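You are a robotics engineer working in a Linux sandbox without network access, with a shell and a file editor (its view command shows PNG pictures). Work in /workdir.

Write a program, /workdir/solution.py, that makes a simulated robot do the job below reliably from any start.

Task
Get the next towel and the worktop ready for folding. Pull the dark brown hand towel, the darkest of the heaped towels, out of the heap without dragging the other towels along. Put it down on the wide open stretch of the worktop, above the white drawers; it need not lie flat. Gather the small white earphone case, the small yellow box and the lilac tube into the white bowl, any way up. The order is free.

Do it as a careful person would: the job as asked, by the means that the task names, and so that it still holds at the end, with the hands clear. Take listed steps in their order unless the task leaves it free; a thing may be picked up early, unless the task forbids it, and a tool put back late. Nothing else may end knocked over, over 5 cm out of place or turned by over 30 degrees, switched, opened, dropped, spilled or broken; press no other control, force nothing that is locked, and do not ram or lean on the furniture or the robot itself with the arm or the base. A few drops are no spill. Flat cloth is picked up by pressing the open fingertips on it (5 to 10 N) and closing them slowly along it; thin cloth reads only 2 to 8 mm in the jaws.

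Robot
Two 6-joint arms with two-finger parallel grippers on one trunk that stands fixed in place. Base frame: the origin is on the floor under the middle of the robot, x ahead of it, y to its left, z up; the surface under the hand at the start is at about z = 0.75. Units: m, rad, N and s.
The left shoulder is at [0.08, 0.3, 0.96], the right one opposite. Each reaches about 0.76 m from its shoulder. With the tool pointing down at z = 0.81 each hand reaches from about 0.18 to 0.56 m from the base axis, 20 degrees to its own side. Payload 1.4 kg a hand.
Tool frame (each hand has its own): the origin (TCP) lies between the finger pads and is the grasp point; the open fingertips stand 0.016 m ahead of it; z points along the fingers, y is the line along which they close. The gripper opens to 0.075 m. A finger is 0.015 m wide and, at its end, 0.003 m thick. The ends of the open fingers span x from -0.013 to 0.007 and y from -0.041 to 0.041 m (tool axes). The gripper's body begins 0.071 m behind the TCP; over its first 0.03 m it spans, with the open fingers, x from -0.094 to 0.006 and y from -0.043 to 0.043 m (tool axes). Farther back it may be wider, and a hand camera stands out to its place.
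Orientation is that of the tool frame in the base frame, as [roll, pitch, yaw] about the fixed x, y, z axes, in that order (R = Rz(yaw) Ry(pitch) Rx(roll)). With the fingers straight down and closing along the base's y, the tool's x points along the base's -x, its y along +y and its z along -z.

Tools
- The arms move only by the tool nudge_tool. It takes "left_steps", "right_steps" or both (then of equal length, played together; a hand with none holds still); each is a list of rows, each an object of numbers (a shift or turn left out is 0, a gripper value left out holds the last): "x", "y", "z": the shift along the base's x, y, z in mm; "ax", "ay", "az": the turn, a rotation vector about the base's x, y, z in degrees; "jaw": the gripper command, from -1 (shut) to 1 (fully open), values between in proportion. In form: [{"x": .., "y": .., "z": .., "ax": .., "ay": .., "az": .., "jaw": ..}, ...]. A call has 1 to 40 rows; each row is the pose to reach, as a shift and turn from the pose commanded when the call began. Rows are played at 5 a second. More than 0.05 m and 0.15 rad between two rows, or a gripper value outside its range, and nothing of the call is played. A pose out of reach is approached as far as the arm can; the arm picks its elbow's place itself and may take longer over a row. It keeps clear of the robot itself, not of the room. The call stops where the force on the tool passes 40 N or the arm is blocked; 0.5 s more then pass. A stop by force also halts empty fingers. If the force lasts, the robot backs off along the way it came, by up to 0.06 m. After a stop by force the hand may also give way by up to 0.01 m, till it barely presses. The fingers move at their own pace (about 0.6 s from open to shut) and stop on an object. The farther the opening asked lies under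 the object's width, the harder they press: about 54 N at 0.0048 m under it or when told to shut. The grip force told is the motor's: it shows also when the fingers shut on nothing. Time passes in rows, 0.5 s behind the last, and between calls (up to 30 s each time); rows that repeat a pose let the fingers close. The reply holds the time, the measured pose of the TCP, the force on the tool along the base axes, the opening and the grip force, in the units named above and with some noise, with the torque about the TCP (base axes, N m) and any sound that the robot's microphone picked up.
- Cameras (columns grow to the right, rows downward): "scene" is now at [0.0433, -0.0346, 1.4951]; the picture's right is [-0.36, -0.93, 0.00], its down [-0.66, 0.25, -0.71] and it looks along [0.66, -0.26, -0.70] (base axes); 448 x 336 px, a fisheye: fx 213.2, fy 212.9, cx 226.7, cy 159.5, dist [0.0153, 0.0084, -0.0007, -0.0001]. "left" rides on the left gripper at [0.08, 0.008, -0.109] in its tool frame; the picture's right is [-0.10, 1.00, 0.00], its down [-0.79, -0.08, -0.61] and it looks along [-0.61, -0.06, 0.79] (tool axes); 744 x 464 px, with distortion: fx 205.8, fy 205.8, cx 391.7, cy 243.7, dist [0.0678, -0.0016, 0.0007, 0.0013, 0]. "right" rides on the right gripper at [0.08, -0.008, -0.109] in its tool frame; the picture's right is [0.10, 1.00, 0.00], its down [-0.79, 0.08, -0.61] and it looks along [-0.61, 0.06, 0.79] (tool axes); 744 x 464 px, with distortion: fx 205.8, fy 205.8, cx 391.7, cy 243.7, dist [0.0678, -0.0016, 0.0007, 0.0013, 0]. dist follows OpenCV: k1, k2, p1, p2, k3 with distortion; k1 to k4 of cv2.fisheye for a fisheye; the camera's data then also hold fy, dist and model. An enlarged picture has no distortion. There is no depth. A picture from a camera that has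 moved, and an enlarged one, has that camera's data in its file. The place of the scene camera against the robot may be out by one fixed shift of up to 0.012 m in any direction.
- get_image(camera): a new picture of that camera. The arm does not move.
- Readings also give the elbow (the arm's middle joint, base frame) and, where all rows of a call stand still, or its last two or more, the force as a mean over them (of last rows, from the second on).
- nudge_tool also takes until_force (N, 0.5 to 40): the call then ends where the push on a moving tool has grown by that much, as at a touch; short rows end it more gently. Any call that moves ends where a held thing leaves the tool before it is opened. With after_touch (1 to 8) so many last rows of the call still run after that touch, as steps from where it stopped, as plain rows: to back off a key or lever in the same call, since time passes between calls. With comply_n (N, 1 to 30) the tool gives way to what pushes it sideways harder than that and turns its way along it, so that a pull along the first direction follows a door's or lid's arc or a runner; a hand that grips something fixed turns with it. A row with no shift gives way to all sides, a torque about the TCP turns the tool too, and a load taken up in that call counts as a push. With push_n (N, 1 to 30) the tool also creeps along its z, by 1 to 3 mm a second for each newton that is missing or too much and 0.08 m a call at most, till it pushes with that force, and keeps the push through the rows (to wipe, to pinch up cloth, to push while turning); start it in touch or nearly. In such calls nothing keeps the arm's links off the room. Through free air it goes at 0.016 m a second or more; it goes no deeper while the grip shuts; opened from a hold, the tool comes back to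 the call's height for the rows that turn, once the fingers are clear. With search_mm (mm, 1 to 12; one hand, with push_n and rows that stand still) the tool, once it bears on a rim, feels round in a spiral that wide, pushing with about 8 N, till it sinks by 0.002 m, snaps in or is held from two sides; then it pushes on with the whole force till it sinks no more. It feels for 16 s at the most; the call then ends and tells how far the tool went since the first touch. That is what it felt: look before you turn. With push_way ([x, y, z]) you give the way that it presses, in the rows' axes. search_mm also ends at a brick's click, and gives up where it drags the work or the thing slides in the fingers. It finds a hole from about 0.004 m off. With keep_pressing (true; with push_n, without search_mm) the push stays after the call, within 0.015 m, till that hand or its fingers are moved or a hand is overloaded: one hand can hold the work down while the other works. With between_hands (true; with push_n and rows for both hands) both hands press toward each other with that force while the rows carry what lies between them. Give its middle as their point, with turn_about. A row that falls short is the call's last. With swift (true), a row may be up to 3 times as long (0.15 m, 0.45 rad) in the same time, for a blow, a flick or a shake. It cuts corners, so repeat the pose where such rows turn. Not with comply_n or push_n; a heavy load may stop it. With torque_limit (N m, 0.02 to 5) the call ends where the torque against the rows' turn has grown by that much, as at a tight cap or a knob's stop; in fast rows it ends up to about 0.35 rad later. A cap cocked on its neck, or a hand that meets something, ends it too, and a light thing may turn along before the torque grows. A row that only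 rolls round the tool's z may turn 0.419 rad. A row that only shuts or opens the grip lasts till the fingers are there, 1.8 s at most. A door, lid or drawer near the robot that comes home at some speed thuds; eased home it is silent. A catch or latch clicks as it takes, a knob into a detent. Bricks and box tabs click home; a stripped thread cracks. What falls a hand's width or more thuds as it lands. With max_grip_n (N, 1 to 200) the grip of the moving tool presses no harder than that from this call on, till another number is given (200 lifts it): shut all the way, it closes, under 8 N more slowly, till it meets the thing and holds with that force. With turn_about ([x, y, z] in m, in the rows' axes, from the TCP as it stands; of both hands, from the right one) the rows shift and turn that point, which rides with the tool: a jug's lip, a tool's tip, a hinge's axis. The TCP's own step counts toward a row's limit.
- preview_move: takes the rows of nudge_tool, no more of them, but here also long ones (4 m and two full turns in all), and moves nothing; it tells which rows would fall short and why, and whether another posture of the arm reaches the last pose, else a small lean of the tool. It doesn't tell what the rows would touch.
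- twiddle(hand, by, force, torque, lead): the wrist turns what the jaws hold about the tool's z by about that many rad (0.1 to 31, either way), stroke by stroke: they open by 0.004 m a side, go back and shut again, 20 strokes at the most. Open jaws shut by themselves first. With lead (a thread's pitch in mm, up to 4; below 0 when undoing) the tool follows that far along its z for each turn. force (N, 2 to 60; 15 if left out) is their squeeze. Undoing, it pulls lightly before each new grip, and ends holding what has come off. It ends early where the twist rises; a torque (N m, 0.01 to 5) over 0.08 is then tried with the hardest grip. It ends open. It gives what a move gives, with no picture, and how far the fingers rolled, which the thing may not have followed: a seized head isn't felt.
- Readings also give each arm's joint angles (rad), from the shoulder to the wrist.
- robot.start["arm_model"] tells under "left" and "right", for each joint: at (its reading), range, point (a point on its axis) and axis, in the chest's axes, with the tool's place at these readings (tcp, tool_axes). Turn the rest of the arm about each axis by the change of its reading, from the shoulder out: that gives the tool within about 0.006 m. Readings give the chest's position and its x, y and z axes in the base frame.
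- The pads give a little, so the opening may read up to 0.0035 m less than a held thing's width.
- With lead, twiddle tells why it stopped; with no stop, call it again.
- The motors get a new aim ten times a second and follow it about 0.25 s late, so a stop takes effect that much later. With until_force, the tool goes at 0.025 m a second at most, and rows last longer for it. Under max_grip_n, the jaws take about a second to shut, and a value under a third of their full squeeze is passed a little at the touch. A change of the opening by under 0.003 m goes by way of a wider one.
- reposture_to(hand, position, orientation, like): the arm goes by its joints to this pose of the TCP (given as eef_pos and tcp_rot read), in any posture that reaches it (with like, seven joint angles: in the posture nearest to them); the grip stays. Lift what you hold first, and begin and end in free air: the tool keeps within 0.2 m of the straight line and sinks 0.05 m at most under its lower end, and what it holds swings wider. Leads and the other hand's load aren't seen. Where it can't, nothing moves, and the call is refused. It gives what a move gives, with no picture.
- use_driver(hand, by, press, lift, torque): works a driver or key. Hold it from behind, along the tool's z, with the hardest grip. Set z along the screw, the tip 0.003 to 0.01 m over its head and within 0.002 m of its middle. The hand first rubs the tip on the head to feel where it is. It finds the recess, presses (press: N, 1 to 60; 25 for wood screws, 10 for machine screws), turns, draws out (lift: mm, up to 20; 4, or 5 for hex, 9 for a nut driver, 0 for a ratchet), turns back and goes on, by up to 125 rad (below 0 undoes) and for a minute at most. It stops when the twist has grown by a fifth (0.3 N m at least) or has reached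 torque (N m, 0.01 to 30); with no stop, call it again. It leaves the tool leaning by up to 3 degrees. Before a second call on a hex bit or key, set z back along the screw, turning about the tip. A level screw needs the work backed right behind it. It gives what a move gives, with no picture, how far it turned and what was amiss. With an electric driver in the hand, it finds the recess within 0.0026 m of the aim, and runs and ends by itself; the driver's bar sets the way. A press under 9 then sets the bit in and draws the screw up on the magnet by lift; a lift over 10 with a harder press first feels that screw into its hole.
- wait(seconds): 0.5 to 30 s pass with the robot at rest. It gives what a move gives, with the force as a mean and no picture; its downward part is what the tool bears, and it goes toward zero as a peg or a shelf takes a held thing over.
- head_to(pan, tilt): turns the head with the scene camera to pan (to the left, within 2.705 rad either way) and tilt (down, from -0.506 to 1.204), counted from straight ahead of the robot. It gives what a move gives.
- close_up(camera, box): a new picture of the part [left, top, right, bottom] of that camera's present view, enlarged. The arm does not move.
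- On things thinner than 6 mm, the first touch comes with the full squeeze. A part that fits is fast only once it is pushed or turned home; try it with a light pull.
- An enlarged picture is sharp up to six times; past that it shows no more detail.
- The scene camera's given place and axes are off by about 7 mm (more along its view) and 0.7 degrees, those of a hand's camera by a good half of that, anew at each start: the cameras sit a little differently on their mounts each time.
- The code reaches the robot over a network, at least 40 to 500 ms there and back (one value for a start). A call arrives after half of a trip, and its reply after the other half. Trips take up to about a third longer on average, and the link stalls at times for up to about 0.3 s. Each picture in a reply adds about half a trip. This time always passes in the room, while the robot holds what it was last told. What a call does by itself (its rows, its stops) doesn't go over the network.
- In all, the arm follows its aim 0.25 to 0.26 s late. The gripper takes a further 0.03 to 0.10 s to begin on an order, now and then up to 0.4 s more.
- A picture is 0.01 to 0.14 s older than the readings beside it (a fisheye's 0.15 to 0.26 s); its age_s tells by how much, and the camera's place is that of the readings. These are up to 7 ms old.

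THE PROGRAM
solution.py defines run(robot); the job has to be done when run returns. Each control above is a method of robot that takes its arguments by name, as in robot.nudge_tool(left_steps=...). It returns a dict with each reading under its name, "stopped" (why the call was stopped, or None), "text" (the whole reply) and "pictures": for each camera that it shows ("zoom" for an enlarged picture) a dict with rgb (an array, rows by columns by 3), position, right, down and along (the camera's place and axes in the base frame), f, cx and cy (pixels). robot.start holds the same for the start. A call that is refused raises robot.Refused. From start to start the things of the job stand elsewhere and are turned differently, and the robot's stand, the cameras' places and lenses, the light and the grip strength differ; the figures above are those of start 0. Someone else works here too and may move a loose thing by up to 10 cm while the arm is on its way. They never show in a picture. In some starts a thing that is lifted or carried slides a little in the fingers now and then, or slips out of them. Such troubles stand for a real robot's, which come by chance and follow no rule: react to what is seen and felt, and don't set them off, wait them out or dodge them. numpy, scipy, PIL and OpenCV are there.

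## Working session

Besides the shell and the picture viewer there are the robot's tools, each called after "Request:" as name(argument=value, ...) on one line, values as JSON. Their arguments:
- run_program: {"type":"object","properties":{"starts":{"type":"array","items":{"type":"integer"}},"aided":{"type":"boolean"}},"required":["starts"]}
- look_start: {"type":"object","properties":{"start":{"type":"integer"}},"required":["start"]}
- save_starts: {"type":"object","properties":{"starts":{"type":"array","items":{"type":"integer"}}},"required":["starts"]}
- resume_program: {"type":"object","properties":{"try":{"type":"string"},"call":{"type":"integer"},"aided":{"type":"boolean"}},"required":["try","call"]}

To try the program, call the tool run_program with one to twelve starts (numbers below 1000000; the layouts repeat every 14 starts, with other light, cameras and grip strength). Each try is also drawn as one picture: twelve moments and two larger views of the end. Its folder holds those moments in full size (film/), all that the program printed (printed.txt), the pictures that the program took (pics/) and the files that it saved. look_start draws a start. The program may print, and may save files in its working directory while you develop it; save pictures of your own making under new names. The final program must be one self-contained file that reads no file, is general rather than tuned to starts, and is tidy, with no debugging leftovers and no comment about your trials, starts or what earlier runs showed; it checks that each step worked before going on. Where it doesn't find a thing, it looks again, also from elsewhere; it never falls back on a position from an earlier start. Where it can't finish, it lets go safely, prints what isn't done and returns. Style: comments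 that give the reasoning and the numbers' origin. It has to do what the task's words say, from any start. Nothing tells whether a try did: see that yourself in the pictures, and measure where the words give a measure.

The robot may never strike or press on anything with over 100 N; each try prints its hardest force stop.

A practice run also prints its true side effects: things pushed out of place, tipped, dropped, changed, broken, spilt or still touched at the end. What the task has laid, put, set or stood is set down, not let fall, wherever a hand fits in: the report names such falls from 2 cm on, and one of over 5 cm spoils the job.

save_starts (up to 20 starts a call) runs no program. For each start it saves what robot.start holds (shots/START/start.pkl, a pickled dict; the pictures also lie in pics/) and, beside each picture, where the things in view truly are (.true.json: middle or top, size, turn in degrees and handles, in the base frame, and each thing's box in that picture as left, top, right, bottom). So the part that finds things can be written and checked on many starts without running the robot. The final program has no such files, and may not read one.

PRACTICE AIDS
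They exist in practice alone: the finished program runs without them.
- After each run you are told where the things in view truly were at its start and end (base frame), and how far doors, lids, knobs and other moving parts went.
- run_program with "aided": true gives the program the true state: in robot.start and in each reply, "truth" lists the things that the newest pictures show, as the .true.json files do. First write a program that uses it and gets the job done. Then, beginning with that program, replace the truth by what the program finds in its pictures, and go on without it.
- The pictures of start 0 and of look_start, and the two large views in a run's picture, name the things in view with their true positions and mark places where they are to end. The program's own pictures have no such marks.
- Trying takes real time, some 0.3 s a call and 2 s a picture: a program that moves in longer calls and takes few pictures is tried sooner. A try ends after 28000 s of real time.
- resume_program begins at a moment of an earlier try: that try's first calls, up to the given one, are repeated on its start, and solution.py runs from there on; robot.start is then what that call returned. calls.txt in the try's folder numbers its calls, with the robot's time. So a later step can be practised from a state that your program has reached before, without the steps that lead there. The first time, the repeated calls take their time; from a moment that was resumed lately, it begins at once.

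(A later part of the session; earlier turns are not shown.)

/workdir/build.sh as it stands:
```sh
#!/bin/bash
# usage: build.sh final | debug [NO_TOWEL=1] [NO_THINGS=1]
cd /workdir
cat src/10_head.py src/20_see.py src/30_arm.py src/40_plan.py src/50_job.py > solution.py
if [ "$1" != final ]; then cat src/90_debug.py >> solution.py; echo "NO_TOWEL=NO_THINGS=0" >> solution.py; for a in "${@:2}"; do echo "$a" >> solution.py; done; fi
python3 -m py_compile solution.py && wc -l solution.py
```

```bash
cd /workdir && cat src/20_see.py; cat runs/015_start1003/printed.txt; cat runs/015_start1003/calls.txt | cut -c1-200 | head -100
```

```text
# ------------------------------------------------------------------ pictures

def project(pic, points):
    """Pixel (column, row) of base-frame points; NaN where the lens cannot see them."""
    rays = np.asarray(points, float) - pic["position"]
    x, y, z = (rays @ np.asarray(pic[axis]) for axis in ("right", "down", "along"))
    if pic.get("model") == "fisheye":
        off_axis = np.hypot(x, y) + 1e-12
        angle = np.arctan2(off_axis, z)
        bent = angle * (1 + sum(k * angle ** (2 * i + 2) for i, k in enumerate(pic["dist"])))
        u, v = x * bent / off_axis, y * bent / off_axis
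    else:
        # Past 68 degrees off the axis the distortion polynomial no longer holds.
        z = np.where(np.hypot(x, y) < 2.5 * z, z, np.nan)
        u, v = x / z, y / z
        if "dist" in pic:
            k1, k2, p1, p2, k3 = pic["dist"]
            r2 = u * u + v * v
            gain = 1 + r2 * (k1 + r2 * (k2 + r2 * k3))
            u, v = (u * gain + 2 * p1 * u * v + p2 * (r2 + 2 * u * u),
                    v * gain + 2 * p2 * u * v + p1 * (r2 + 2 * v * v))
    return np.stack([pic["cx"] + pic["f"] * u, pic["cy"] + pic.get("fy", pic["f"]) * v], -1)


class Plan:
    """A picture laid onto a level plane: a square map, rows along x, columns along y.

    light, red and blue are logarithms relative to the worktop's own colour (red
    and blue against green), which takes out exposure and colour cast.
    """

    def __init__(self, pic, centre, half, z, cell):
        self.eye, self.z, self.cell = np.asarray(pic["position"]), z, cell
        steps = np.arange(-round(half / cell), round(half / cell) + 1) * cell
        self.xy = np.stack(np.meshgrid(steps, steps, indexing="ij"), -1) + centre
        pixels = np.nan_to_num(project(pic, at(self.xy, z)) - 0.5, nan=-9).astype(np.float32)
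        rows, columns = pic["rgb"].shape[:2]
        self.seen = np.all((pixels >= 1) & (pixels <= (columns - 2, rows - 2)), -1)
        calm = cv2.GaussianBlur(pic["rgb"].astype(np.float32), (0, 0), 0.6)
        logs = np.log(2 + cv2.remap(calm, pixels[..., 0], pixels[..., 1], cv2.INTER_LINEAR))
        self.light = logs.mean(-1)
        self.red, self.blue = logs[..., 0] - logs[..., 1], logs[..., 2] - logs[..., 1]
        # The worktop is the commonest of the bright surfaces in any map made here.
        if self.seen.any():
            bright = self.seen & (self.light > np.percentile(self.light[self.seen], 90) - 0.5)
            for layer in (self.light, self.red, self.blue):
                layer -= np.median(layer[bright])

    def sample(self, layer, xy):
        """A layer's values at base-frame places."""
        cells = np.moveaxis((xy - self.xy[0, 0]) / self.cell, -1, 0)
        return ndimage.map_coordinates(np.asarray(layer, np.float32), cells, order=1)

    def cast(self, points):
        """Where points in space show in this map."""
        rays = points - self.eye
        return self.eye[:2] + rays[..., :2] * (self.z - self.eye[2]) / rays[..., 2:]

    def smooth(self, layer, metres):
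        return cv2.GaussianBlur(layer.astype(np.float32), (0, 0), metres / self.cell)

    def disc(self, metres):
        size = 2 * max(1, round(metres / self.cell)) + 1
        return cv2.getStructuringElement(cv2.MORPH_ELLIPSE, (size, size))

    def grow(self, mask, metres):
        return cv2.dilate(mask.astype(np.uint8), self.disc(metres)) > 0

    def without_specks(self, mask, metres):
        return self.grow(~self.grow(~mask, metres), metres)

    def distance_to(self, mask):
        return cv2.distanceTransform((~mask).astype(np.uint8), cv2.DIST_L2, 5) * self.cell

    def dark(self):
        """Fingers, towels and gaps: under half as bright as the worktop."""
        return self.smooth(self.light, 0.0015) < -0.75

    def yellow(self):
        """0 to 1.  The box has blue -0.95 and red 0.16; the wooden floor blue -0.2."""
        return np.clip((-self.smooth(self.blue, 0.001) - 0.3) / 0.3, 0, 1) * (self.light > -1.3)

    def lilac(self):
        """0 to 1.  The tube has red 0.10, blue 0.20 and light -0.2; the towels are darker."""
        tint = self.smooth(self.red + self.blue, 0.0015)
        bluish = self.smooth(self.blue, 0.0015) > 0.03
        return np.clip((tint - 0.08) / 0.14, 0, 1) * bluish * (self.light > -0.9)

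    def rise(self, layer, blur):
        """By how much a layer rises for each millimetre along x and along y."""
        return np.stack(np.gradient(self.smooth(layer, blur), self.cell * 1000))

    def edges(self, layer, faint, ignore=False):
        """A layer's rise, levelled to about 1 where it beats `faint`.

        Levelling makes a faint edge all round count for more than a strong bit of one.
        """
        rise = self.rise(layer, 0.0012)
        rise /= np.sqrt((rise ** 2).sum(0) + faint ** 2)
        return rise * ~self.grow(~self.seen | ignore, 0.002)

    def facing(self, edges, slack):
        """For each of 16 headings: how strongly an edge within `slack` rises that way."""
        strength = np.hypot(*edges) + 1e-6
        layers = []
        for x, y in direction(np.arange(16) * np.pi / 8):
            # The fourth power of the cosine leaves half at 33 degrees off the heading.
            agree = np.clip((edges[0] * x + edges[1] * y) / strength, 0, 1)
            layer = (strength * agree ** 4).astype(np.float32)
            layers.append(cv2.dilate(layer, self.disc(slack)) if slack else layer)
        return np.array(layers)

    def peaks(self, score, allowed, count):
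        """The places of the best few local maxima of a score."""
        score = np.where(allowed & self.seen, score, -1).astype(np.float32)
        tops = np.argwhere((score == cv2.dilate(score, self.disc(0.02))) & (score > 0))
        return [self.xy[cell] for cell in sorted(map(tuple, tops), key=lambda c: -score[c])[:count]]


def match_outline(plan, layers, corners, count, strict=True):
    """For each cell, 0 to 1: how well edges that rise inward follow a convex outline there.

    A thing in full view has edges on every side: if strict, the weakest third counts for half.
    """
    ring = cv2.convexHull(corners.astype(np.float32), clockwise=False)[:, 0].astype(float)
    ring = np.vstack([ring, ring[:1]])
    way = np.r_[0, np.cumsum(length(np.diff(ring, axis=0)))]
    marks = np.linspace(0, way[-1], count, endpoint=False)
    points = np.stack([np.interp(marks, way, ring[:, i]) for i in (0, 1)], -1)
    inward = turned(np.roll(points, -1, 0) - np.roll(points, 1, 0), np.pi / 2)
    faces = np.round(heading(inward) / (np.pi / 8)).astype(int) % 16
    moved = [cv2.warpAffine(layers[face], np.array([[1, 0, -y], [0, 1, -x]]), layers.shape[1:])
             for face, (x, y) in zip(faces, points / plan.cell)]
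    each = count // 6
    sixths = np.array([sum(moved[i:i + each]) / each for i in range(0, count, each)])
    weakest = (sixths + np.roll(sixths, 1, 0)).min(0) / 2
    return (sixths.mean(0) + weakest) / 2 if strict else sixths.mean(0)


# ------------------------------------------------------------------ the small things

def outline_of(kind, extra=0.0):
    """The rounded rectangle that a thing shows from above, its length along x."""
    inner = (np.array([kind.length, kind.width]) - kind.margin + extra) / 2 - kind.corner
    return np.array([np.sign(direction(quarter + np.pi / 4)) * inner
                     + kind.corner * direction(quarter + part)
                     for quarter in np.arange(4) * np.pi / 2 for part in (0, np.pi / 4, np.pi / 2)])


def thing_edges(plan, kind):
    """Box and tube have their colour; the white case only the contact shadow round it."""
    if kind is not CASE:
        return plan.edges(plan.yellow() if kind is BOX else plan.lilac(), 0.06)
    coloured = plan.grow(plan.yellow() + plan.lilac() > 0.5, 0.002)
    # Grain and soft shadows rise by under 0.02 a mm, the case's edge by 0.03 to 0.15.
    return plan.edges(np.maximum(plan.light, -0.9), 0.025, coloured)


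def socket_bonus(plan):
    """0 to 0.3 for small dark marks, like the 8 x 3 mm socket on top of the case.

    Under the hand's shadow a part of the case's outline fades, but the socket never does.
    """
    light = plan.smooth(plan.light, 0.0008)
    closed = cv2.morphologyEx(light, cv2.MORPH_CLOSE, plan.disc(0.004))
    return 0.3 * np.clip(plan.smooth(closed - light, 0.001) / 0.25, 0, 1) * (closed > -0.5)


def clutter(plan, seen):
    """The fine detail in a ring 22 to 45 mm round the case, leaving out the fingers and things.

    It is under 0.011 on the worktop, and about 0.025 at the drawers' handles and edges.
    """
    detail = np.abs(plan.smooth(plan.light, 0.0008) - plan.smooth(plan.light, 0.003))
    known = plan.without_specks(plan.dark(), 0.003) | (plan.yellow() + plan.lilac() > 0.5)
    away = length(np.maximum(np.abs(turned(plan.xy - seen.xy, -seen.yaw)) - (0.02, 0.01), 0))
    ring = (away > 0.022) & (away < 0.045) & ~plan.grow(known | ~plan.seen, 0.008)
    return detail[ring].mean() if ring.any() else 0.03


def fit_thing(pic, kind, near, floor):
    """Fit the thing's solid outline, as this camera would see it, within 15 mm of a guess."""
    plan = Plan(pic, near, 0.07, floor + kind.height / 2, 0.001)
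    edges = thing_edges(plan, kind)
    loose = plan.facing(edges, 0.002)
    sharp = (loose + plan.facing(edges, 0)) / 2
    # Rounded things show less of their height than a sharp box does.
    heights = (floor + kind.corner / 2, floor + kind.height - kind.corner / 2)
    bonus = np.where(length(plan.xy - near) < 0.015, 0.0, -2.0)
    if kind is CASE:
        top = plan.cast(at(near, floor + kind.height)) - near
        bonus += plan.sample(socket_bonus(plan), plan.xy + top)

    def fit(yaw, layers):
        solid = np.vstack([at(turned(outline_of(kind), yaw) + near, z) for z in heights])
        score = match_outline(plan, layers, plan.cast(solid) - near, 36) + bonus
        best = np.unravel_index(score.argmax(), score.shape)
        return Seen(plan.xy[best], yaw, score[best])

    rough = best_of(fit(yaw, sharp) for yaw in np.radians(np.arange(0, 180, 12)))
    fine = best_of(fit(rough.yaw + turn, sharp) for turn in np.radians((-6, -3, 0, 3, 6)))
    doubt = 25 * max(0, clutter(plan, fine) - 0.01) if kind is CASE and floor == TABLE else 0
    return fine._replace(score=fit(fine.yaw, loose).score - doubt)


def find_thing(pic, kind, centre, radius, bowl=None, inside=False):
    """The best match for a small thing within a circle, or None.

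    Given a bowl, only what shows beside its opening counts, or else only what shows inside.
    """
    floor = TABLE + FLOOR_HEIGHT * inside
    plan = Plan(pic, centre, radius + 0.04, floor + kind.height / 2, 0.002)
    layers = plan.facing(thing_edges(plan, kind), 0.004)
    score = np.max([match_outline(plan, layers, turned(outline_of(kind, 0.003), yaw), 24)
                    for yaw in np.radians(np.arange(0, 180, 18))], axis=0)
    if kind is CASE:
        score += cv2.dilate(socket_bonus(plan), plan.disc(0.012))
    where = length(plan.xy - centre) <= radius
    if bowl:
        middle, rim = plan.cast(at([bowl.xy, bowl.xy + (RIM_RADIUS, 0)], TABLE + RIM_HEIGHT))
        where &= (length(plan.xy - middle) < length(rim - middle)) == inside
    guesses = plan.peaks(score, where, 8 if kind is CASE and radius > 0.15 else 3)
    fits = [fit_thing(pic, kind, guess, floor) for guess in guesses]
    # A thing in full view scores 0.8 to 1.2, one half hidden 0.6, and the case in the shadow
    # right under the hand 0.5.  Marks on the worktop stay under 0.55, shadows in the bowl
    # under 0.66, and a wide search also meets handles and such, which reach 0.7.
    least = 0.75 if radius > 0.15 else 0.58
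    if kind is CASE and radius < 0.1:
        least = 0.68 if inside else 0.46
    return best_of(fit for fit in fits if fit.score > least)


def find_bowl(pic, centre, radius, pivot=None):
    """The bowl within a circle, or None: a sharp edge on a ring of the rim's size.

    A hand camera is tilted against its reading, about the TCP (the pivot), and sags
    unread on a stretched arm.  Both change the rim's outline and are fitted with it, so
    that the result tells where the bowl is for this hand.
    """
    plan = Plan(pic, centre, radius + 0.15, TABLE + RIM_HEIGHT, 0.002)
    # Only sharp edges count, whichever way they rise: the shading inside is soft.
    fine, coarse = (plan.rise(np.maximum(plan.light, -0.6), blur) for blur in (0.0012, 0.004))
    sharp = np.maximum(np.hypot(*fine) - np.hypot(*coarse), 0)
    edges = fine / (np.hypot(*fine) + 1e-6) * sharp / np.hypot(sharp, 0.005)
    edges *= ~plan.grow(~plan.seen | plan.dark() | (plan.yellow() > 0.5), 0.004)
    # Edges that rise inward, to the white rim, count for more than those that fall.
    stages = [plan.facing(edges, slack) for slack in (0.008, 0.006, 0.004, 0.002, 0)]
    stages = [np.maximum(layers, 0.7 * np.roll(layers, 8, 0)) for layers in stages]
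    outward = direction(np.arange(64) * np.pi / 32)
    faces = (np.arange(64) + 34) // 4 % 16
    # How far off a guess may be: x, y, height, radius, and the tilt about x and y.
    doubt = np.array([0.015, 0.015, 0.003, 0.002, 0.01, 0.01] if pivot is None else
                     [0.015, 0.015, 0.008, 0.001, 0.08, 0.08])

    def support(draws, layers):
        points = at(draws[:, None, :2] + draws[:, None, 3:4] * outward, draws[:, None, 2])
        about = draws[:, None, :3] if pivot is None else pivot
        points = about + (points - about) @ rot("XY", draws[:, 4:].T).transpose(0, 2, 1)
        cells = np.round((plan.cast(points) - plan.xy[0, 0]) / plan.cell).astype(int)
        rows, columns = np.moveaxis(np.clip(cells, 0, len(plan.xy) - 1), -1, 0)
        return layers[faces, rows, columns].mean(1)

    def refine(guess):
        """Cross-entropy search: draw fits at random, keep the best, narrow down."""
        chance = np.random.default_rng(0)
        first = mean = np.r_[guess, plan.z + 0.005 * (pivot is not None), RIM_RADIUS, 0, 0]
        spread = np.diag(doubt ** 2)
        for layers in stages:
            for _ in range(3):
                draws = chance.multivariate_normal(mean, spread + np.diag(doubt / 40) ** 2, 2000)
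                strain = (((draws - first) / doubt)[:, 2:] ** 2).sum(1)
                kept = draws[np.argsort(0.01 * strain - support(draws, layers))[:60]]
                mean, spread = kept.mean(0), 1.5 * np.cov(kept.T)
        return Bowl(mean[:2], mean[2] - RIM_HEIGHT, mean[4:], support(mean[None], stages[3])[0])

    rough = match_outline(plan, stages[0], RIM_RADIUS * outward, 36, strict=False)
    guesses = plan.peaks(rough, length(plan.xy - centre) <= radius, 3)
    fits = [refine(guess) for guess in guesses + [centre]]
    if pivot is not None:
        # A ring far from where the bowl was last seen must fit the better by more.
        fits = [fit._replace(score=fit.score - 1.5 * max(0, length(fit.xy - centre) - 0.04))
                for fit in fits]
    # The rim scores 0.62 to 0.95; the worktop's marks and ill-fitting rings under 0.5.
    return best_of(fit for fit in fits if fit.score > 0.55)


def levelled(pic, bowl, pivot):
    """A hand camera's picture with its place and axes put right by the fit of the bowl."""
    tilt = rot("XY", bowl.tilt)
    axes = {axis: pic[axis] @ tilt for axis in ("right", "down", "along")}
    position = pivot + (pic["position"] - pivot) @ tilt + (TABLE - bowl.foot) * UP
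    return dict(pic, position=position, **axes)


# ------------------------------------------------------------------ the towel

def towel_masks(plan):
    """Where the map is dark, where the brown towel shows, and where the other towels do.

    Brown has red 0.06 and blue 0.02.  The slate and mauve towels have blue 0.12, the
    robot's dark parts no red or no blue, and the floor in the gaps blue -0.15.  The
    light's own tint varies by 0.04 over the room, so the worktop close by is the measure.
    """
    dark = plan.dark() & plan.seen
    bare = plan.seen & (plan.light > -0.3) & (np.hypot(plan.red, plan.blue) < 0.08)

    def mean_over(layer, mask, metres):
        return plan.smooth(layer * mask, metres) / (plan.smooth(mask, metres) + 1e-3)

    red, blue = (mean_over(layer, dark, 0.007) - mean_over(layer, bare, 0.04)
                 for layer in (plan.red, plan.blue))
    brown = dark & (red > 0.02) & (blue > -0.045) & (blue < 0.07)
    others = plan.without_specks(dark & (blue > 0.08), 0.008)
    return dark, plan.without_specks(brown, 0.006), others


def find_hem(pic, centre, radius):
    """Where to pinch the brown towel, and the heading of its edge there, or None.

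    The best place is on a straight edge that lies on bare worktop, so that the fingers
    gather all its folds and no other towel, and 55 mm from a free corner, so that
    lifting it peels the towel out from under the others instead of hauling them.
    """
    plan = Plan(pic, centre, radius + 0.1, TABLE + 0.012, 0.002)
    dark, brown, others = towel_masks(plan)
    room = plan.distance_to(others)
    bare = plan.seen & (plan.light > -0.6)
    patch = np.array(list(product(np.linspace(-0.03, 0.03, 7), np.linspace(0.006, 0.06, 7))))
    found = []
    solid = plan.without_specks(~plan.without_specks(~dark, 0.004), 0.004).astype(np.uint8)
    for ring in cv2.findContours(solid, cv2.RETR_EXTERNAL, cv2.CHAIN_APPROX_NONE)[0]:
        ring = plan.xy[ring[:, 0, 1], ring[:, 0, 0]]             # dark lies to the left
        way = np.r_[0, np.cumsum(length(np.diff(ring, axis=0)))]
        if way[-1] < 0.25:
            continue
        edge = np.stack([np.interp(np.arange(0, way[-1], 0.005), way, xs) for xs in ring.T], -1)

        def ahead(values, metres):
            return np.roll(values, -round(metres / 0.005), 0)

        bend = heading(ahead(edge, 0.025) - edge) - heading(edge - ahead(edge, -0.025))
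        bend = (bend + np.pi) % (2 * np.pi) - np.pi              # positive round a corner
        yaw = heading(ahead(edge, 0.03) - ahead(edge, -0.03))
        along, inward = direction(yaw), direction(yaw + np.pi / 2)
        covered = edge[:, None] + patch[:, :1] * along[:, None] + patch[:, 1:] * inward[:, None]
        brownness = plan.sample(brown, covered).mean(1)
        pinch = edge + 0.025 * inward
        corner = np.clip(bend, 0, 1.6) * plan.sample(plan.seen, edge - 0.01 * inward)
        score = (2 * brownness + np.minimum(plan.sample(room, pinch) / 0.055, 1)
                 - ndimage.maximum_filter1d(np.abs(bend), 7, mode="wrap")
                 + 0.5 * np.maximum(ahead(corner, 0.055), ahead(corner, -0.055)))
        usable = ((brownness > 0.5) & (plan.sample(room, pinch + 0.035 * inward) > 0.005)
                  & (plan.sample(bare, edge - 0.015 * inward) > 0.5)
                  & (length(pinch - centre) <= radius))
        found += [Seen(pinch[i], yaw[i], score[i]) for i in np.flatnonzero(usable)]
    return best_of(found)


def open_worktop(pic, centre, radius):
    """A coarse map, and for each cell how far the plain worktop reaches all round it."""
    plan = Plan(pic, centre, radius, TABLE, 0.005)
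    light = plan.smooth(plan.light, 0.004)
    # The worktop's seams dip by under 0.05; the upstand at the wall and any thing by more.
    relief = np.abs(light - plan.smooth(light, 0.015)) > 0.06
    tinted = np.hypot(plan.smooth(plan.red, 0.008), plan.smooth(plan.blue, 0.008)) > 0.12
    return plan, plan.distance_to(~plan.seen | (light < -0.6) | relief | tinted)


white earphone case: the right arm fell short
white earphone case: the left arm fell short
white earphone case: the left arm fell short
Given up: the left arm fell short
brown towel: the left arm fell short
brown towel: the left arm fell short
brown towel: the left arm fell short
brown towel: the left arm fell short
Given up: the left arm fell short
Not done: the white earphone case is not in the bowl; the yellow box is not in the bowl; the lilac tube is not in the bowl; the brown towel is not on the open worktop
1 0.1 s preview_move
2 3.5 s nudge_tool
3 3.6 s preview_move
4 5.4 s nudge_tool
5 6.7 s head_to
6 6.8 s close_up
7 11.7 s nudge_tool
8 11.8 s preview_move
9 15.2 s nudge_tool
10 15.3 s get_image
11 15.8 s preview_move
12 17.4 s nudge_tool
13 17.5 s get_image
14 17.9 s preview_move
15 19.1 s nudge_tool
16 19.2 s preview_move
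17 20.0 s nudge_tool
18 20.1 s get_image
19 21.5 s nudge_tool
20 21.6 s preview_move
21 23.0 s nudge_tool
22 23.1 s get_image
23 23.7 s preview_move
24 24.7 s nudge_tool
25 26.3 s wait
26 26.4 s preview_move
27 27.2 s nudge_tool
28 27.3 s preview_move
29 31.1 s nudge_tool
30 32.2 s head_to
31 32.3 s close_up
32 37.0 s head_to
33 37.1 s close_up
34 40.5 s head_to
35 40.5 s close_up
36 42.9 s nudge_tool
37 43.0 s preview_move
38 47.2 s nudge_tool
39 47.3 s get_image
40 47.9 s preview_move
41 52.0 s nudge_tool
42 53.1 s nudge_tool
43 53.1 s preview_move
44 57.8 s nudge_tool
45 57.9 s get_image
46 58.4 s preview_move
47 59.6 s nudge_tool
48 61.2 s wait
49 61.3 s preview_move
50 62.3 s nudge_tool
51 62.4 s preview_move
52 67.0 s nudge_tool
53 68.5 s head_to
54 68.6 s close_up
55 73.9 s head_to
56 74.0 s close_up
57 77.1 s head_to
58 77.2 s close_up
59 79.1 s nudge_tool
60 79.2 s preview_move
61 83.4 s nudge_tool
62 83.5 s get_image
63 84.1 s preview_move
64 88.3 s nudge_tool
65 89.1 s nudge_tool
66 89.2 s preview_move
67 93.8 s nudge_tool
68 93.9 s get_image
69 94.5 s preview_move
70 96.3 s nudge_tool
71 96.4 s get_image
72 96.7 s preview_move
73 97.7 s nudge_tool
74 99.3 s wait
75 99.4 s preview_move
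76 100.3 s nudge_tool
77 101.9 s wait
78 102.0 s preview_move
79 102.8 s nudge_tool
80 104.3 s wait
81 104.5 s preview_move
82 105.3 s nudge_tool
83 106.9 s wait
84 107.0 s preview_move
85 107.8 s nudge_tool
86 109.4 s wait
87 109.5 s preview_move
88 110.3 s nudge_tool
89 111.9 s wait
90 112.0 s preview_move
91 112.8 s nudge_tool
92 114.4 s wait
```

```bash
cd /workdir && cp solution.py dev/final_v1_copy.py && cp -r src src_015 && ./build.sh debug NO_TOWEL=1
```

```text
1289 solution.py
```

Request:
run_program(starts=[1003], aided=true)

```text
start 1003: the program ran to its end; ended at 114 s after 84 calls; force stops 0; side effects: none; picture: runs/016_start1003/film.png
truly, at the start (base frame, m): dark brown hand towel middle [0.309, -0.735, 0.763], its own corners [[0.274, -0.887, 0.753], [0.143, -0.615, 0.754], [0.143, -0.685, 0.754], [0.241, -0.89, 0.759]], 27% lying open; folding top top [0.573, -0.276, 0.75], turned -135.0 degrees; white earphone case middle [0.249, -0.222, 0.763], turned -42.0 degrees; white bowl middle [0.511, 0.037, 0.781], turned -175.0 degrees; yellow plaster box middle [0.361, -0.047, 0.763], turned -117.0 degrees; lilac hand cream tube middle [0.306, -0.156, 0.758], turned 167.0 degrees; top white drawer unit drawer middle [0.353, -0.24, 0.639], slid to 0.0 (shut 0.0, open 0.475); slate grey hand towel middle [0.172, -0.699, 0.816], its own corners [[0.312, -0.777, 0.837], [0.051, -0.541, 0.735], [-0.019, -0.669, 0.819], [0.194, -0.922, 0.753]], 26% lying open
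truly, at the end (base frame, m): dark brown hand towel middle [0.309, -0.735, 0.763], its own corners [[0.274, -0.887, 0.753], [0.143, -0.615, 0.754], [0.143, -0.685, 0.754], [0.241, -0.89, 0.759]], 27% lying open; folding top top [0.573, -0.276, 0.75], turned -135.0 degrees; white earphone case middle [0.512, 0.023, 0.77], turned 8.0 degrees; white bowl middle [0.511, 0.037, 0.781], turned -175.0 degrees; yellow plaster box middle [0.499, 0.066, 0.775], turned -73.0 degrees; lilac hand cream tube middle [0.506, 0.019, 0.792], turned -86.0 degrees; slate grey hand towel middle [0.172, -0.699, 0.816], its own corners [[0.312, -0.777, 0.837], [0.051, -0.541, 0.735], [-0.019, -0.669, 0.819], [0.194, -0.922, 0.753]], 26% lying open; dark mauve bath towel middle [0.141, -0.769, 0.792], its own corners [[0.357, -0.809, 0.778], [-0.071, -0.757, 0.753], [-0.057, -0.663, 0.808], [0.364, -0.705, 0.849]], 11% lying open; black brush case middle [-0.178, -0.614, 0.788], turned -135.0 degrees; mauve grey bath towel middle [0.117, -0.852, 0.827], its own corners [[0.372, -0.84, 0.808], [-0.093, -0.706, 0.81], [-0.115, -0.788, 0.808], [0.361, -0.806, 0.881]], 13% lying open; clear box lid middle [-0.237, -0.666, 0.833], turned to -0.0 degrees (shut 0.0, open 100.0); grey make-up box middle [-0.223, -0.659, 0.786], turned -135.0 degrees; clear storage box middle [-0.235, -0.667, 0.79], turned -135.0 degrees; face towel carton middle [-0.276, -0.716, 0.789], turned -135.0 degrees; black lipstick middle [0.028, -0.97, 0.825], turned -35.0 degrees; black hair clip middle [-0.187, -0.873, 0.758], turned -151.0 degrees
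truly, parts that move: top white drawer unit drawer slides from 0 (shut) to 475 (open) mm: 0 at the start, 0 to 0 on the way, 0 at the end; clear box lid turns from 0 (shut) to 100 (open) degrees: -0 at the start, -0 to -0 on the way, -0 at the end; second white drawer unit drawer slides from 0 (shut) to 475 (open) mm: -0 at the start, -0 to -0 on the way, -0 at the end; third white drawer unit drawer slides from 0 (shut) to 475 (open) mm: 0 at the start, 0 to 0 on the way, 0 at the end; trolley castor turns from 0 (shut) to 360 (open) degrees: 0 at the start, 0 to 0 on the way, 0 at the end; trolley wheel turns from 0 (shut) to 360 (open) degrees: 0 at the start, 0 to 0 on the way, 0 at the end; right white cupboard door turns from 0 (shut) to 108 (open) degrees: 0 at the start, 0 to 0 on the way, 0 at the end
Not done: the brown towel is not on the open worktop
```

```bash
cd /workdir && cut -c1-260 runs/016_start1003/log.txt | head -80
```

```text
[   0.0 r    0]       TRUTH dark brown hand towel [0.309, -0.735, 0.763] yaw None tilt None
[   0.0 r    0]       TRUTH white earphone case [0.249, -0.222, 0.763] yaw -42.0 tilt 0
[   0.0 r    0]       TRUTH white bowl [0.511, 0.037, 0.781] yaw -175.0 tilt 0
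[   0.0 r    0]       TRUTH yellow plaster box [0.361, -0.047, 0.763] yaw -117.0 tilt 0
[   0.0 r    0]       TRUTH lilac hand cream tube [0.306, -0.156, 0.758] yaw 167.0 tilt 0
[   0.0 r    0]       TRUTH slate grey hand towel [0.172, -0.699, 0.816] yaw None tilt None
[   3.5 r    4] #2 right 14 rows at [ 0.038 -0.597  1.019] w 0.0749 g 0.0 F [0.7, -0.1, 0.0]  
[   3.5 r    4]       TRUTH dark mauve bath towel [0.141, -0.769, 0.792] yaw None tilt None
[   3.5 r    4]       TRUTH mauve grey bath towel [0.117, -0.852, 0.827] yaw None tilt None
[   3.5 r    4]       TRUTH face towel carton [-0.276, -0.716, 0.789] yaw -135.0 tilt 0
[   5.4 r    6] #4 left 6 rows at [0.237 0.45  1.02 ] w 0.0749 g 0.1 F [2.5, 1.3, 3.0]  
[   6.7 r    8] #5 head_to {'pan': -0.1, 'tilt': 0.95}
[   6.7 r    9] #6 close_up {'camera': 'scene', 'box': [117, 50, 337, 270]}
[   6.7 r   11] find_bowl pic [0.35 0.  ] 0.500 -> ([0.502 0.039], 0.750, [-0. -0.], 0.917)
[   6.7 r   12] find_thing pic case [0.35 0.  ] 0.500 ([0.502 0.039], 0.750, [-0. -0.], 0.917) -> ([ 0.24  -0.229], 2.461, 1.213)
[   6.7 r   13] find_thing pic box [0.35 0.  ] 0.500 ([0.502 0.039], 0.750, [-0. -0.], 0.917) -> ([ 0.351 -0.05 ], 2.670, 0.948)
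[   6.7 r   14] find_thing pic tube [0.35 0.  ] 0.500 ([0.502 0.039], 0.750, [-0. -0.], 0.917) -> ([ 0.296 -0.165], 1.361, 0.932)
[   6.7 r   14] plan_grasp right case ([ 0.24  -0.229], 2.461, 1.213) ([0.502 0.039], 0.750, [-0. -0.], 0.917) [(box, [ 0.351 -0.05 ], 2.670, 0.026), (tube, [ 0.296 -0.165], 1.361, 0.016)] None -> (P([ 0.24  -0.229  0.768] lean 10 hd -39), 5.603, case, 0.065, 
[   6.7 r   14] plan_grasp left case ([ 0.24  -0.229], 2.461, 1.213) ([0.502 0.039], 0.750, [-0. -0.], 0.917) [(box, [ 0.351 -0.05 ], 2.670, 0.026), (tube, [ 0.296 -0.165], 1.361, 0.016)] None -> (P([ 0.239 -0.228  0.771] lean 31 hd -126), 4.032, case, 0.074, 
[   6.7 r   14] plan_grasp right case ([ 0.24  -0.229], 2.461, 1.213) ([0.502 0.039], 0.750, [-0. -0.], 0.917) [(box, [ 0.351 -0.05 ], 2.670, 0.026), (tube, [ 0.296 -0.165], 1.361, 0.016)] None -> (P([ 0.24  -0.229  0.768] lean 10 hd -39), 5.603, case, 0.065, 
[  12.7 r   18] #7 right 1 rows at [ 0.038 -0.598  1.02 ] w 0.0651 g 0.0 F [-0.9, 1.5, -0.6]  
[  16.2 r   23] #9 right 14 rows at [ 0.24  -0.231  0.888] w 0.0651 g 0.0 F [5.1, -0.7, -0.2]  
[  16.2 r   24] #10 get_image {'camera': 'right'}
[  16.2 r   24] find_thing pic case [ 0.24  -0.229] 0.130 ([0.502 0.039], 0.750, [-0. -0.], 0.917) -> ([ 0.245 -0.223], 2.409, 1.219)
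[  16.2 r   24] find_thing pic tube [ 0.296 -0.165] 0.040 ([0.502 0.039], 0.750, [-0. -0.], 0.917) -> ([ 0.297 -0.159], 1.361, 0.939)
[  16.2 r   24] plan_grasp right case ([ 0.245 -0.223], 2.409, 1.219) ([0.502 0.039], 0.750, [-0. -0.], 0.917) [(box, [ 0.351 -0.05 ], 2.670, 0.026), (tube, [ 0.297 -0.159], 1.361, 0.016)] arr -> (P([ 0.245 -0.223  0.768] lean 10 hd -42), 5.550, case, 0.065, 0
[  18.6 r   27] #12 right 5 rows at [ 0.247 -0.225  0.825] w 0.0651 g 0.1 F [-0.8, -1.1, 2.0]  
[  18.6 r   28] #13 get_image {'camera': 'right'}
[  18.6 r   29] find_thing pic case [ 0.245 -0.223] 0.040 -> ([ 0.246 -0.221], 2.356, 1.120)
[  18.6 r   29] plan_grasp right case ([ 0.246 -0.221], 2.356, 1.120) ([0.502 0.039], 0.750, [-0. -0.], 0.917) [(box, [ 0.351 -0.05 ], 2.670, 0.026), (tube, [ 0.297 -0.159], 1.361, 0.016)] arr -> (P([ 0.246 -0.221  0.768] lean 10 hd -45), 5.498, case, 0.065, 0
[  21.7 r   32] #15 right 9 rows at [ 0.249 -0.222  0.769] w 0.0651 g 0.1 F [0.6, -0.4, 1.7]  
[  21.7 r   33] #16 get_image {'camera': 'right'}
[  21.7 r   33] find_thing pic case [ 0.246 -0.221] 0.040 -> ([ 0.247 -0.218], 2.461, 1.156)
[  21.7 r   33] straddle  right case -> ((P([ 0.246 -0.221  0.768] lean 10 hd -45), 5.498, case, 0.065, 0.554), -0.005)
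[  25.5 r   37] #17 right 3 rows at [ 0.248 -0.221  0.769] w 0.0308 g 16.0 F [-1.5, -0.2, 1.4]  
[  25.5 r   37]       TRUTH white earphone case [0.252, -0.222, 0.764] yaw -48.0 tilt 0
[  27.4 r   41] #19 right 6 rows at [ 0.245 -0.222  0.872] w 0.0308 g 16.1 F [-0.1, -0.3, -3.5]  
[  27.4 r   41]       TRUTH white earphone case [0.249, -0.222, 0.865] yaw -48.0 tilt 1
[  27.4 r   41] plan_release right case arr ([0.502 0.039], 0.750, [-0. -0.], 0.917) [] None -> (P([0.484 0.016 0.89 ] lean 20 hd 7), P([0.509 0.02  0.785] lean 20 hd 7), (case, [ 0.013 -0.019], 0.131, 0.040))
[  30.6 r   46] #21 right 12 rows at [0.483 0.014 0.891] w 0.0308 g 16.8 F [-11.0, -8.8, -2.9]  
[  30.6 r   46]       TRUTH white earphone case [0.486, 0.017, 0.887] yaw 3.0 tilt 29
[  30.6 r   48] #22 get_image {'camera': 'right'}
[  30.6 r   49] find_bowl pic [0.502 0.039] 0.120 -> ([0.513 0.039], 0.749, [-0.042  0.021], 0.764)
[  30.6 r   49] plan_release right case arr ([0.513 0.039], 0.749, [-0.042  0.021], 0.764) [] arr -> (P([0.485 0.016 0.889] lean 20 hd 7), P([0.51  0.019 0.785] lean 20 hd 7), (case, [ 0.002 -0.02 ], 0.119, 0.040))
[  34.6 r   55] #24 right 11 rows at [0.511 0.021 0.792] w 0.0308 g 16.0 F [0.1, 1.3, 2.3]  
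[  34.6 r   55]       TRUTH white earphone case [0.514, 0.024, 0.787] yaw 3.0 tilt 30
[  35.6 r   56] #25 right 1 rows at [0.511 0.021 0.792] w 0.0406 g 0.1 F [0.4, 0.5, 1.7]  
[  35.6 r   56]       TRUTH white earphone case [0.513, 0.025, 0.77] yaw 6.0 tilt 0
[  37.7 r   60] #27 right 6 rows at [0.483 0.014 0.881] w 0.0406 g 0.1 F [-8.6, -7.2, -3.3]  
[  37.7 r   61] #28 get_image {'camera': 'right'}
[  37.7 r   62] find_bowl pic [0.502 0.039] 0.120 [0.483 0.014 0.881] -> ([0.511 0.04 ], 0.749, [-0.038  0.01 ], 0.835)
[  37.7 r   62] find_thing pic case [0.511 0.04 ] 0.050 ([0.511 0.04 ], 0.749, [-0.038  0.01 ], 0.835) -> ([0.513 0.027], 0.314, 0.893)
[  37.7 r   62] plan_grasp right box ([ 0.351 -0.05 ], 2.670, 0.948) ([0.502 0.039], 0.750, [-0. -0.], 0.917) [(tube, [ 0.297 -0.159], 1.361, 0.016)] None -> (P([ 0.351 -0.05   0.767] lean 10 hd -27), 5.812, box, 0.062, 0.327)
[  37.7 r   62] plan_grasp left box ([ 0.351 -0.05 ], 2.670, 0.948) ([0.502 0.039], 0.750, [-0. -0.], 0.917) [(tube, [ 0.297 -0.159], 1.361, 0.016)] None -> (P([ 0.351 -0.05   0.767] lean 10 hd -27), 5.812, box, 0.062, 0.178)
[  43.9 r   69] #30 right 20 rows at [ 0.264 -0.618  0.994] w 0.0406 g 0.0 F [2.8, -2.1, 0.2]  
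[  45.8 r   71] #32 right 6 rows at [ 0.038 -0.602  1.02 ] w 0.0406 g 0.1 F [0.1, -2.5, 0.4]  
[  45.8 r   71] plan_grasp left box ([ 0.351 -0.05 ], 2.670, 0.948) ([0.502 0.039], 0.750, [-0. -0.], 0.917) [(tube, [ 0.297 -0.159], 1.361, 0.016)] None -> (P([ 0.351 -0.05   0.767] lean 10 hd -27), 5.812, box, 0.062, 0.178)
[  46.8 r   72] #33 left 1 rows at [0.237 0.449 1.02 ] w 0.0619 g 0.1 F [1.9, 1.1, 1.6]  
[  50.7 r   77] #35 left 16 rows at [ 0.351 -0.049  0.891] w 0.0619 g 0.0 F [-1.5, 1.3, 0.5]  
[  50.7 r   79] #36 get_image {'camera': 'left'}
[  50.7 r   79] find_thing pic box [ 0.351 -0.05 ] 0.130 ([0.502 0.039], 0.750, [-0. -0.], 0.917) -> ([ 0.37  -0.055], 2.618, 0.947)
[  50.7 r   79] plan_grasp left box ([ 0.37  -0.055], 2.618, 0.947) ([0.502 0.039], 0.750, [-0. -0.], 0.917) [(tube, [ 0.297 -0.159], 1.361, 0.016)] arr -> (P([ 0.37  -0.055  0.767] lean 10 hd -30), 5.760, box, 0.062, 0.212)
[  52.7 r   81] #38 left 5 rows at [ 0.371 -0.057  0.829] w 0.0619 g 0.1 F [-7.2, 7.4, 0.5]  
[  52.7 r   83] #39 get_image {'camera': 'left'}
[  52.7 r   83] find_thing pic box [ 0.37  -0.055] 0.040 -> ([ 0.369 -0.053], 2.618, 0.947)
[  52.7 r   83] plan_grasp left box ([ 0.369 -0.053], 2.618, 0.947) ([0.502 0.039], 0.750, [-0. -0.], 0.917) [(tube, [ 0.297 -0.159], 1.361, 0.016)] arr -> (P([ 0.369 -0.053  0.767] lean 10 hd -30), 5.760, box, 0.062, 0.170)
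[  55.5 r   86] #41 left 9 rows at [ 0.37  -0.054  0.769] w 0.0619 g 0.0 F [1.8, -2.7, 3.3]  
[  55.5 r   87] #42 get_image {'camera': 'left'}
[  55.5 r   87] find_thing pic box [ 0.369 -0.053] 0.040 -> ([ 0.368 -0.053], 2.618, 0.945)
[  55.5 r   87] straddle  left box -> ((P([ 0.369 -0.053  0.767] lean 10 hd -30), 5.760, box, 0.062, 0.170), -0.002)
[  59.5 r   91] #43 left 3 rows at [ 0.37  -0.051  0.769] w 0.0273 g 17.0 F [-3.0, 3.8, 3.0]  
[  59.5 r   91]       TRUTH yellow plaster box [0.364, -0.041, 0.763] yaw -118.0 tilt 0
[  61.4 r   94] #45 left 6 rows at [ 0.367 -0.047  0.859] w 0.0273 g 16.6 F [-0.1, 0.4, -2.5]  
[  61.4 r   94]       TRUTH yellow plaster box [0.36, -0.037, 0.852] yaw -118.0 tilt 2
[  61.4 r   94] plan_release left box arr ([0.502 0.039], 0.750, [-0. -0.], 0.917) [(case, [0.504 0.026], 0.314, 0.034)] None -> (P([0.471 0.062 0.89 ] lean 12 hd 14), P([0.495 0.068 0.782] lean 12 hd 14), (box, [-0.007  0.029], 0.251, 0.039))
[  63.6 r   98] #47 left 7 rows at [0.469 0.063 0.881] w 0.0273 g 16.2 F [-6.7, 4.4, -2.3]  
[  63.6 r   98]       TRUTH yellow plaster box [0.462, 0.065, 0.875] yaw -74.0 tilt 1
[  63.6 r  100] #48 get_image {'camera': 'left'}
[  63.6 r  101] find_bowl pic [0.502 0.039] 0.120 -> ([0.514 0.038], 0.752, [-0.008 -0.011], 0.705)
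[  63.6 r  101] plan_release left box arr ([0.514 0.038], 0.751, [-0.008 -0.011], 0.705) [(case, [0.516 0.025], 0.314, 0.034)] arr -> (P([0.483 0.061 0.891] lean 12 hd 15), P([0.507 0.067 0.783] lean 12 hd 15), (box, [-0.008  0.029], 0.262, 0.039))
```

Request:
resume_program(try="015_start1003", call=22, aided=true)

```text
start 1003: the program ran to its end; ended at 316 s after 216 calls; force stops 0; side effects: none; picture: runs/017_start1003/film.png
truly, at the start (base frame, m): dark brown hand towel middle [0.309, -0.735, 0.763], its own corners [[0.274, -0.887, 0.753], [0.143, -0.615, 0.754], [0.143, -0.685, 0.754], [0.241, -0.89, 0.759]], 27% lying open; folding top top [0.573, -0.276, 0.75], turned -135.0 degrees; white earphone case middle [0.249, -0.222, 0.763], turned -42.0 degrees; white bowl middle [0.511, 0.037, 0.781], turned -175.0 degrees; yellow plaster box middle [0.361, -0.047, 0.763], turned -117.0 degrees; lilac hand cream tube middle [0.306, -0.156, 0.758], turned 167.0 degrees; top white drawer unit drawer middle [0.353, -0.24, 0.639], slid to 0.0 (shut 0.0, open 0.475); slate grey hand towel middle [0.172, -0.699, 0.816], its own corners [[0.312, -0.777, 0.837], [0.051, -0.541, 0.735], [-0.019, -0.669, 0.819], [0.194, -0.922, 0.753]], 26% lying open
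truly, at the end (base frame, m): dark brown hand towel middle [0.309, -0.735, 0.763], its own corners [[0.274, -0.887, 0.753], [0.143, -0.615, 0.754], [0.143, -0.685, 0.754], [0.241, -0.89, 0.759]], 27% lying open; folding top top [0.573, -0.276, 0.75], turned -135.0 degrees; white earphone case middle [0.181, -0.164, 0.763], turned -44.0 degrees; white bowl middle [0.511, 0.038, 0.781], turned -175.0 degrees; yellow plaster box middle [0.506, 0.059, 0.773], turned -87.0 degrees; lilac hand cream tube middle [0.502, 0.019, 0.769], turned -93.0 degrees; slate grey hand towel middle [0.172, -0.699, 0.816], its own corners [[0.312, -0.777, 0.837], [0.051, -0.541, 0.735], [-0.019, -0.669, 0.819], [0.194, -0.922, 0.753]], 26% lying open; dark mauve bath towel middle [0.141, -0.769, 0.792], its own corners [[0.357, -0.809, 0.778], [-0.071, -0.757, 0.753], [-0.057, -0.663, 0.808], [0.364, -0.705, 0.849]], 11% lying open; black brush case middle [-0.178, -0.614, 0.788], turned -135.0 degrees; mauve grey bath towel middle [0.117, -0.852, 0.827], its own corners [[0.372, -0.84, 0.808], [-0.093, -0.706, 0.81], [-0.115, -0.788, 0.808], [0.361, -0.806, 0.881]], 13% lying open; clear box lid middle [-0.237, -0.666, 0.833], turned to -0.0 degrees (shut 0.0, open 100.0); grey make-up box middle [-0.223, -0.659, 0.786], turned -135.0 degrees; clear storage box middle [-0.235, -0.667, 0.79], turned -135.0 degrees; face towel carton middle [-0.276, -0.716, 0.789], turned -135.0 degrees; black lipstick middle [0.028, -0.97, 0.825], turned -35.0 degrees; black hair clip middle [-0.187, -0.873, 0.758], turned -151.0 degrees
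truly, parts that move: top white drawer unit drawer slides from 0 (shut) to 475 (open) mm: 0 at the start, 0 to 0 on the way, 0 at the end; clear box lid turns from 0 (shut) to 100 (open) degrees: -0 at the start, -0 to -0 on the way, -0 at the end; second white drawer unit drawer slides from 0 (shut) to 475 (open) mm: -0 at the start, -0 to -0 on the way, -0 at the end; trolley castor turns from 0 (shut) to 360 (open) degrees: 0 at the start, 0 to 0 on the way, 0 at the end; left arm of the silver glasses turns from 0 (shut) to 90 (open) degrees: 0.5 at the start, 0.5 to 0.5 on the way, 0.5 at the end; trolley wheel turns from 0 (shut) to 360 (open) degrees: 0 at the start, 0 to 0 on the way, 0 at the end; third white drawer unit drawer slides from 0 (shut) to 475 (open) mm: 0 at the start, 0 to 0 on the way, 0 at the end
white earphone case: the white earphone case is not to be seen
white earphone case: the white earphone case is not to be seen
white earphone case: the white earphone case is not to be seen
white earphone case: the white earphone case is not to be seen
white earphone case: the white earphone case is not to be seen
Not done: the white earphone case is not in the bowl; the brown towel is not on the open worktop
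```

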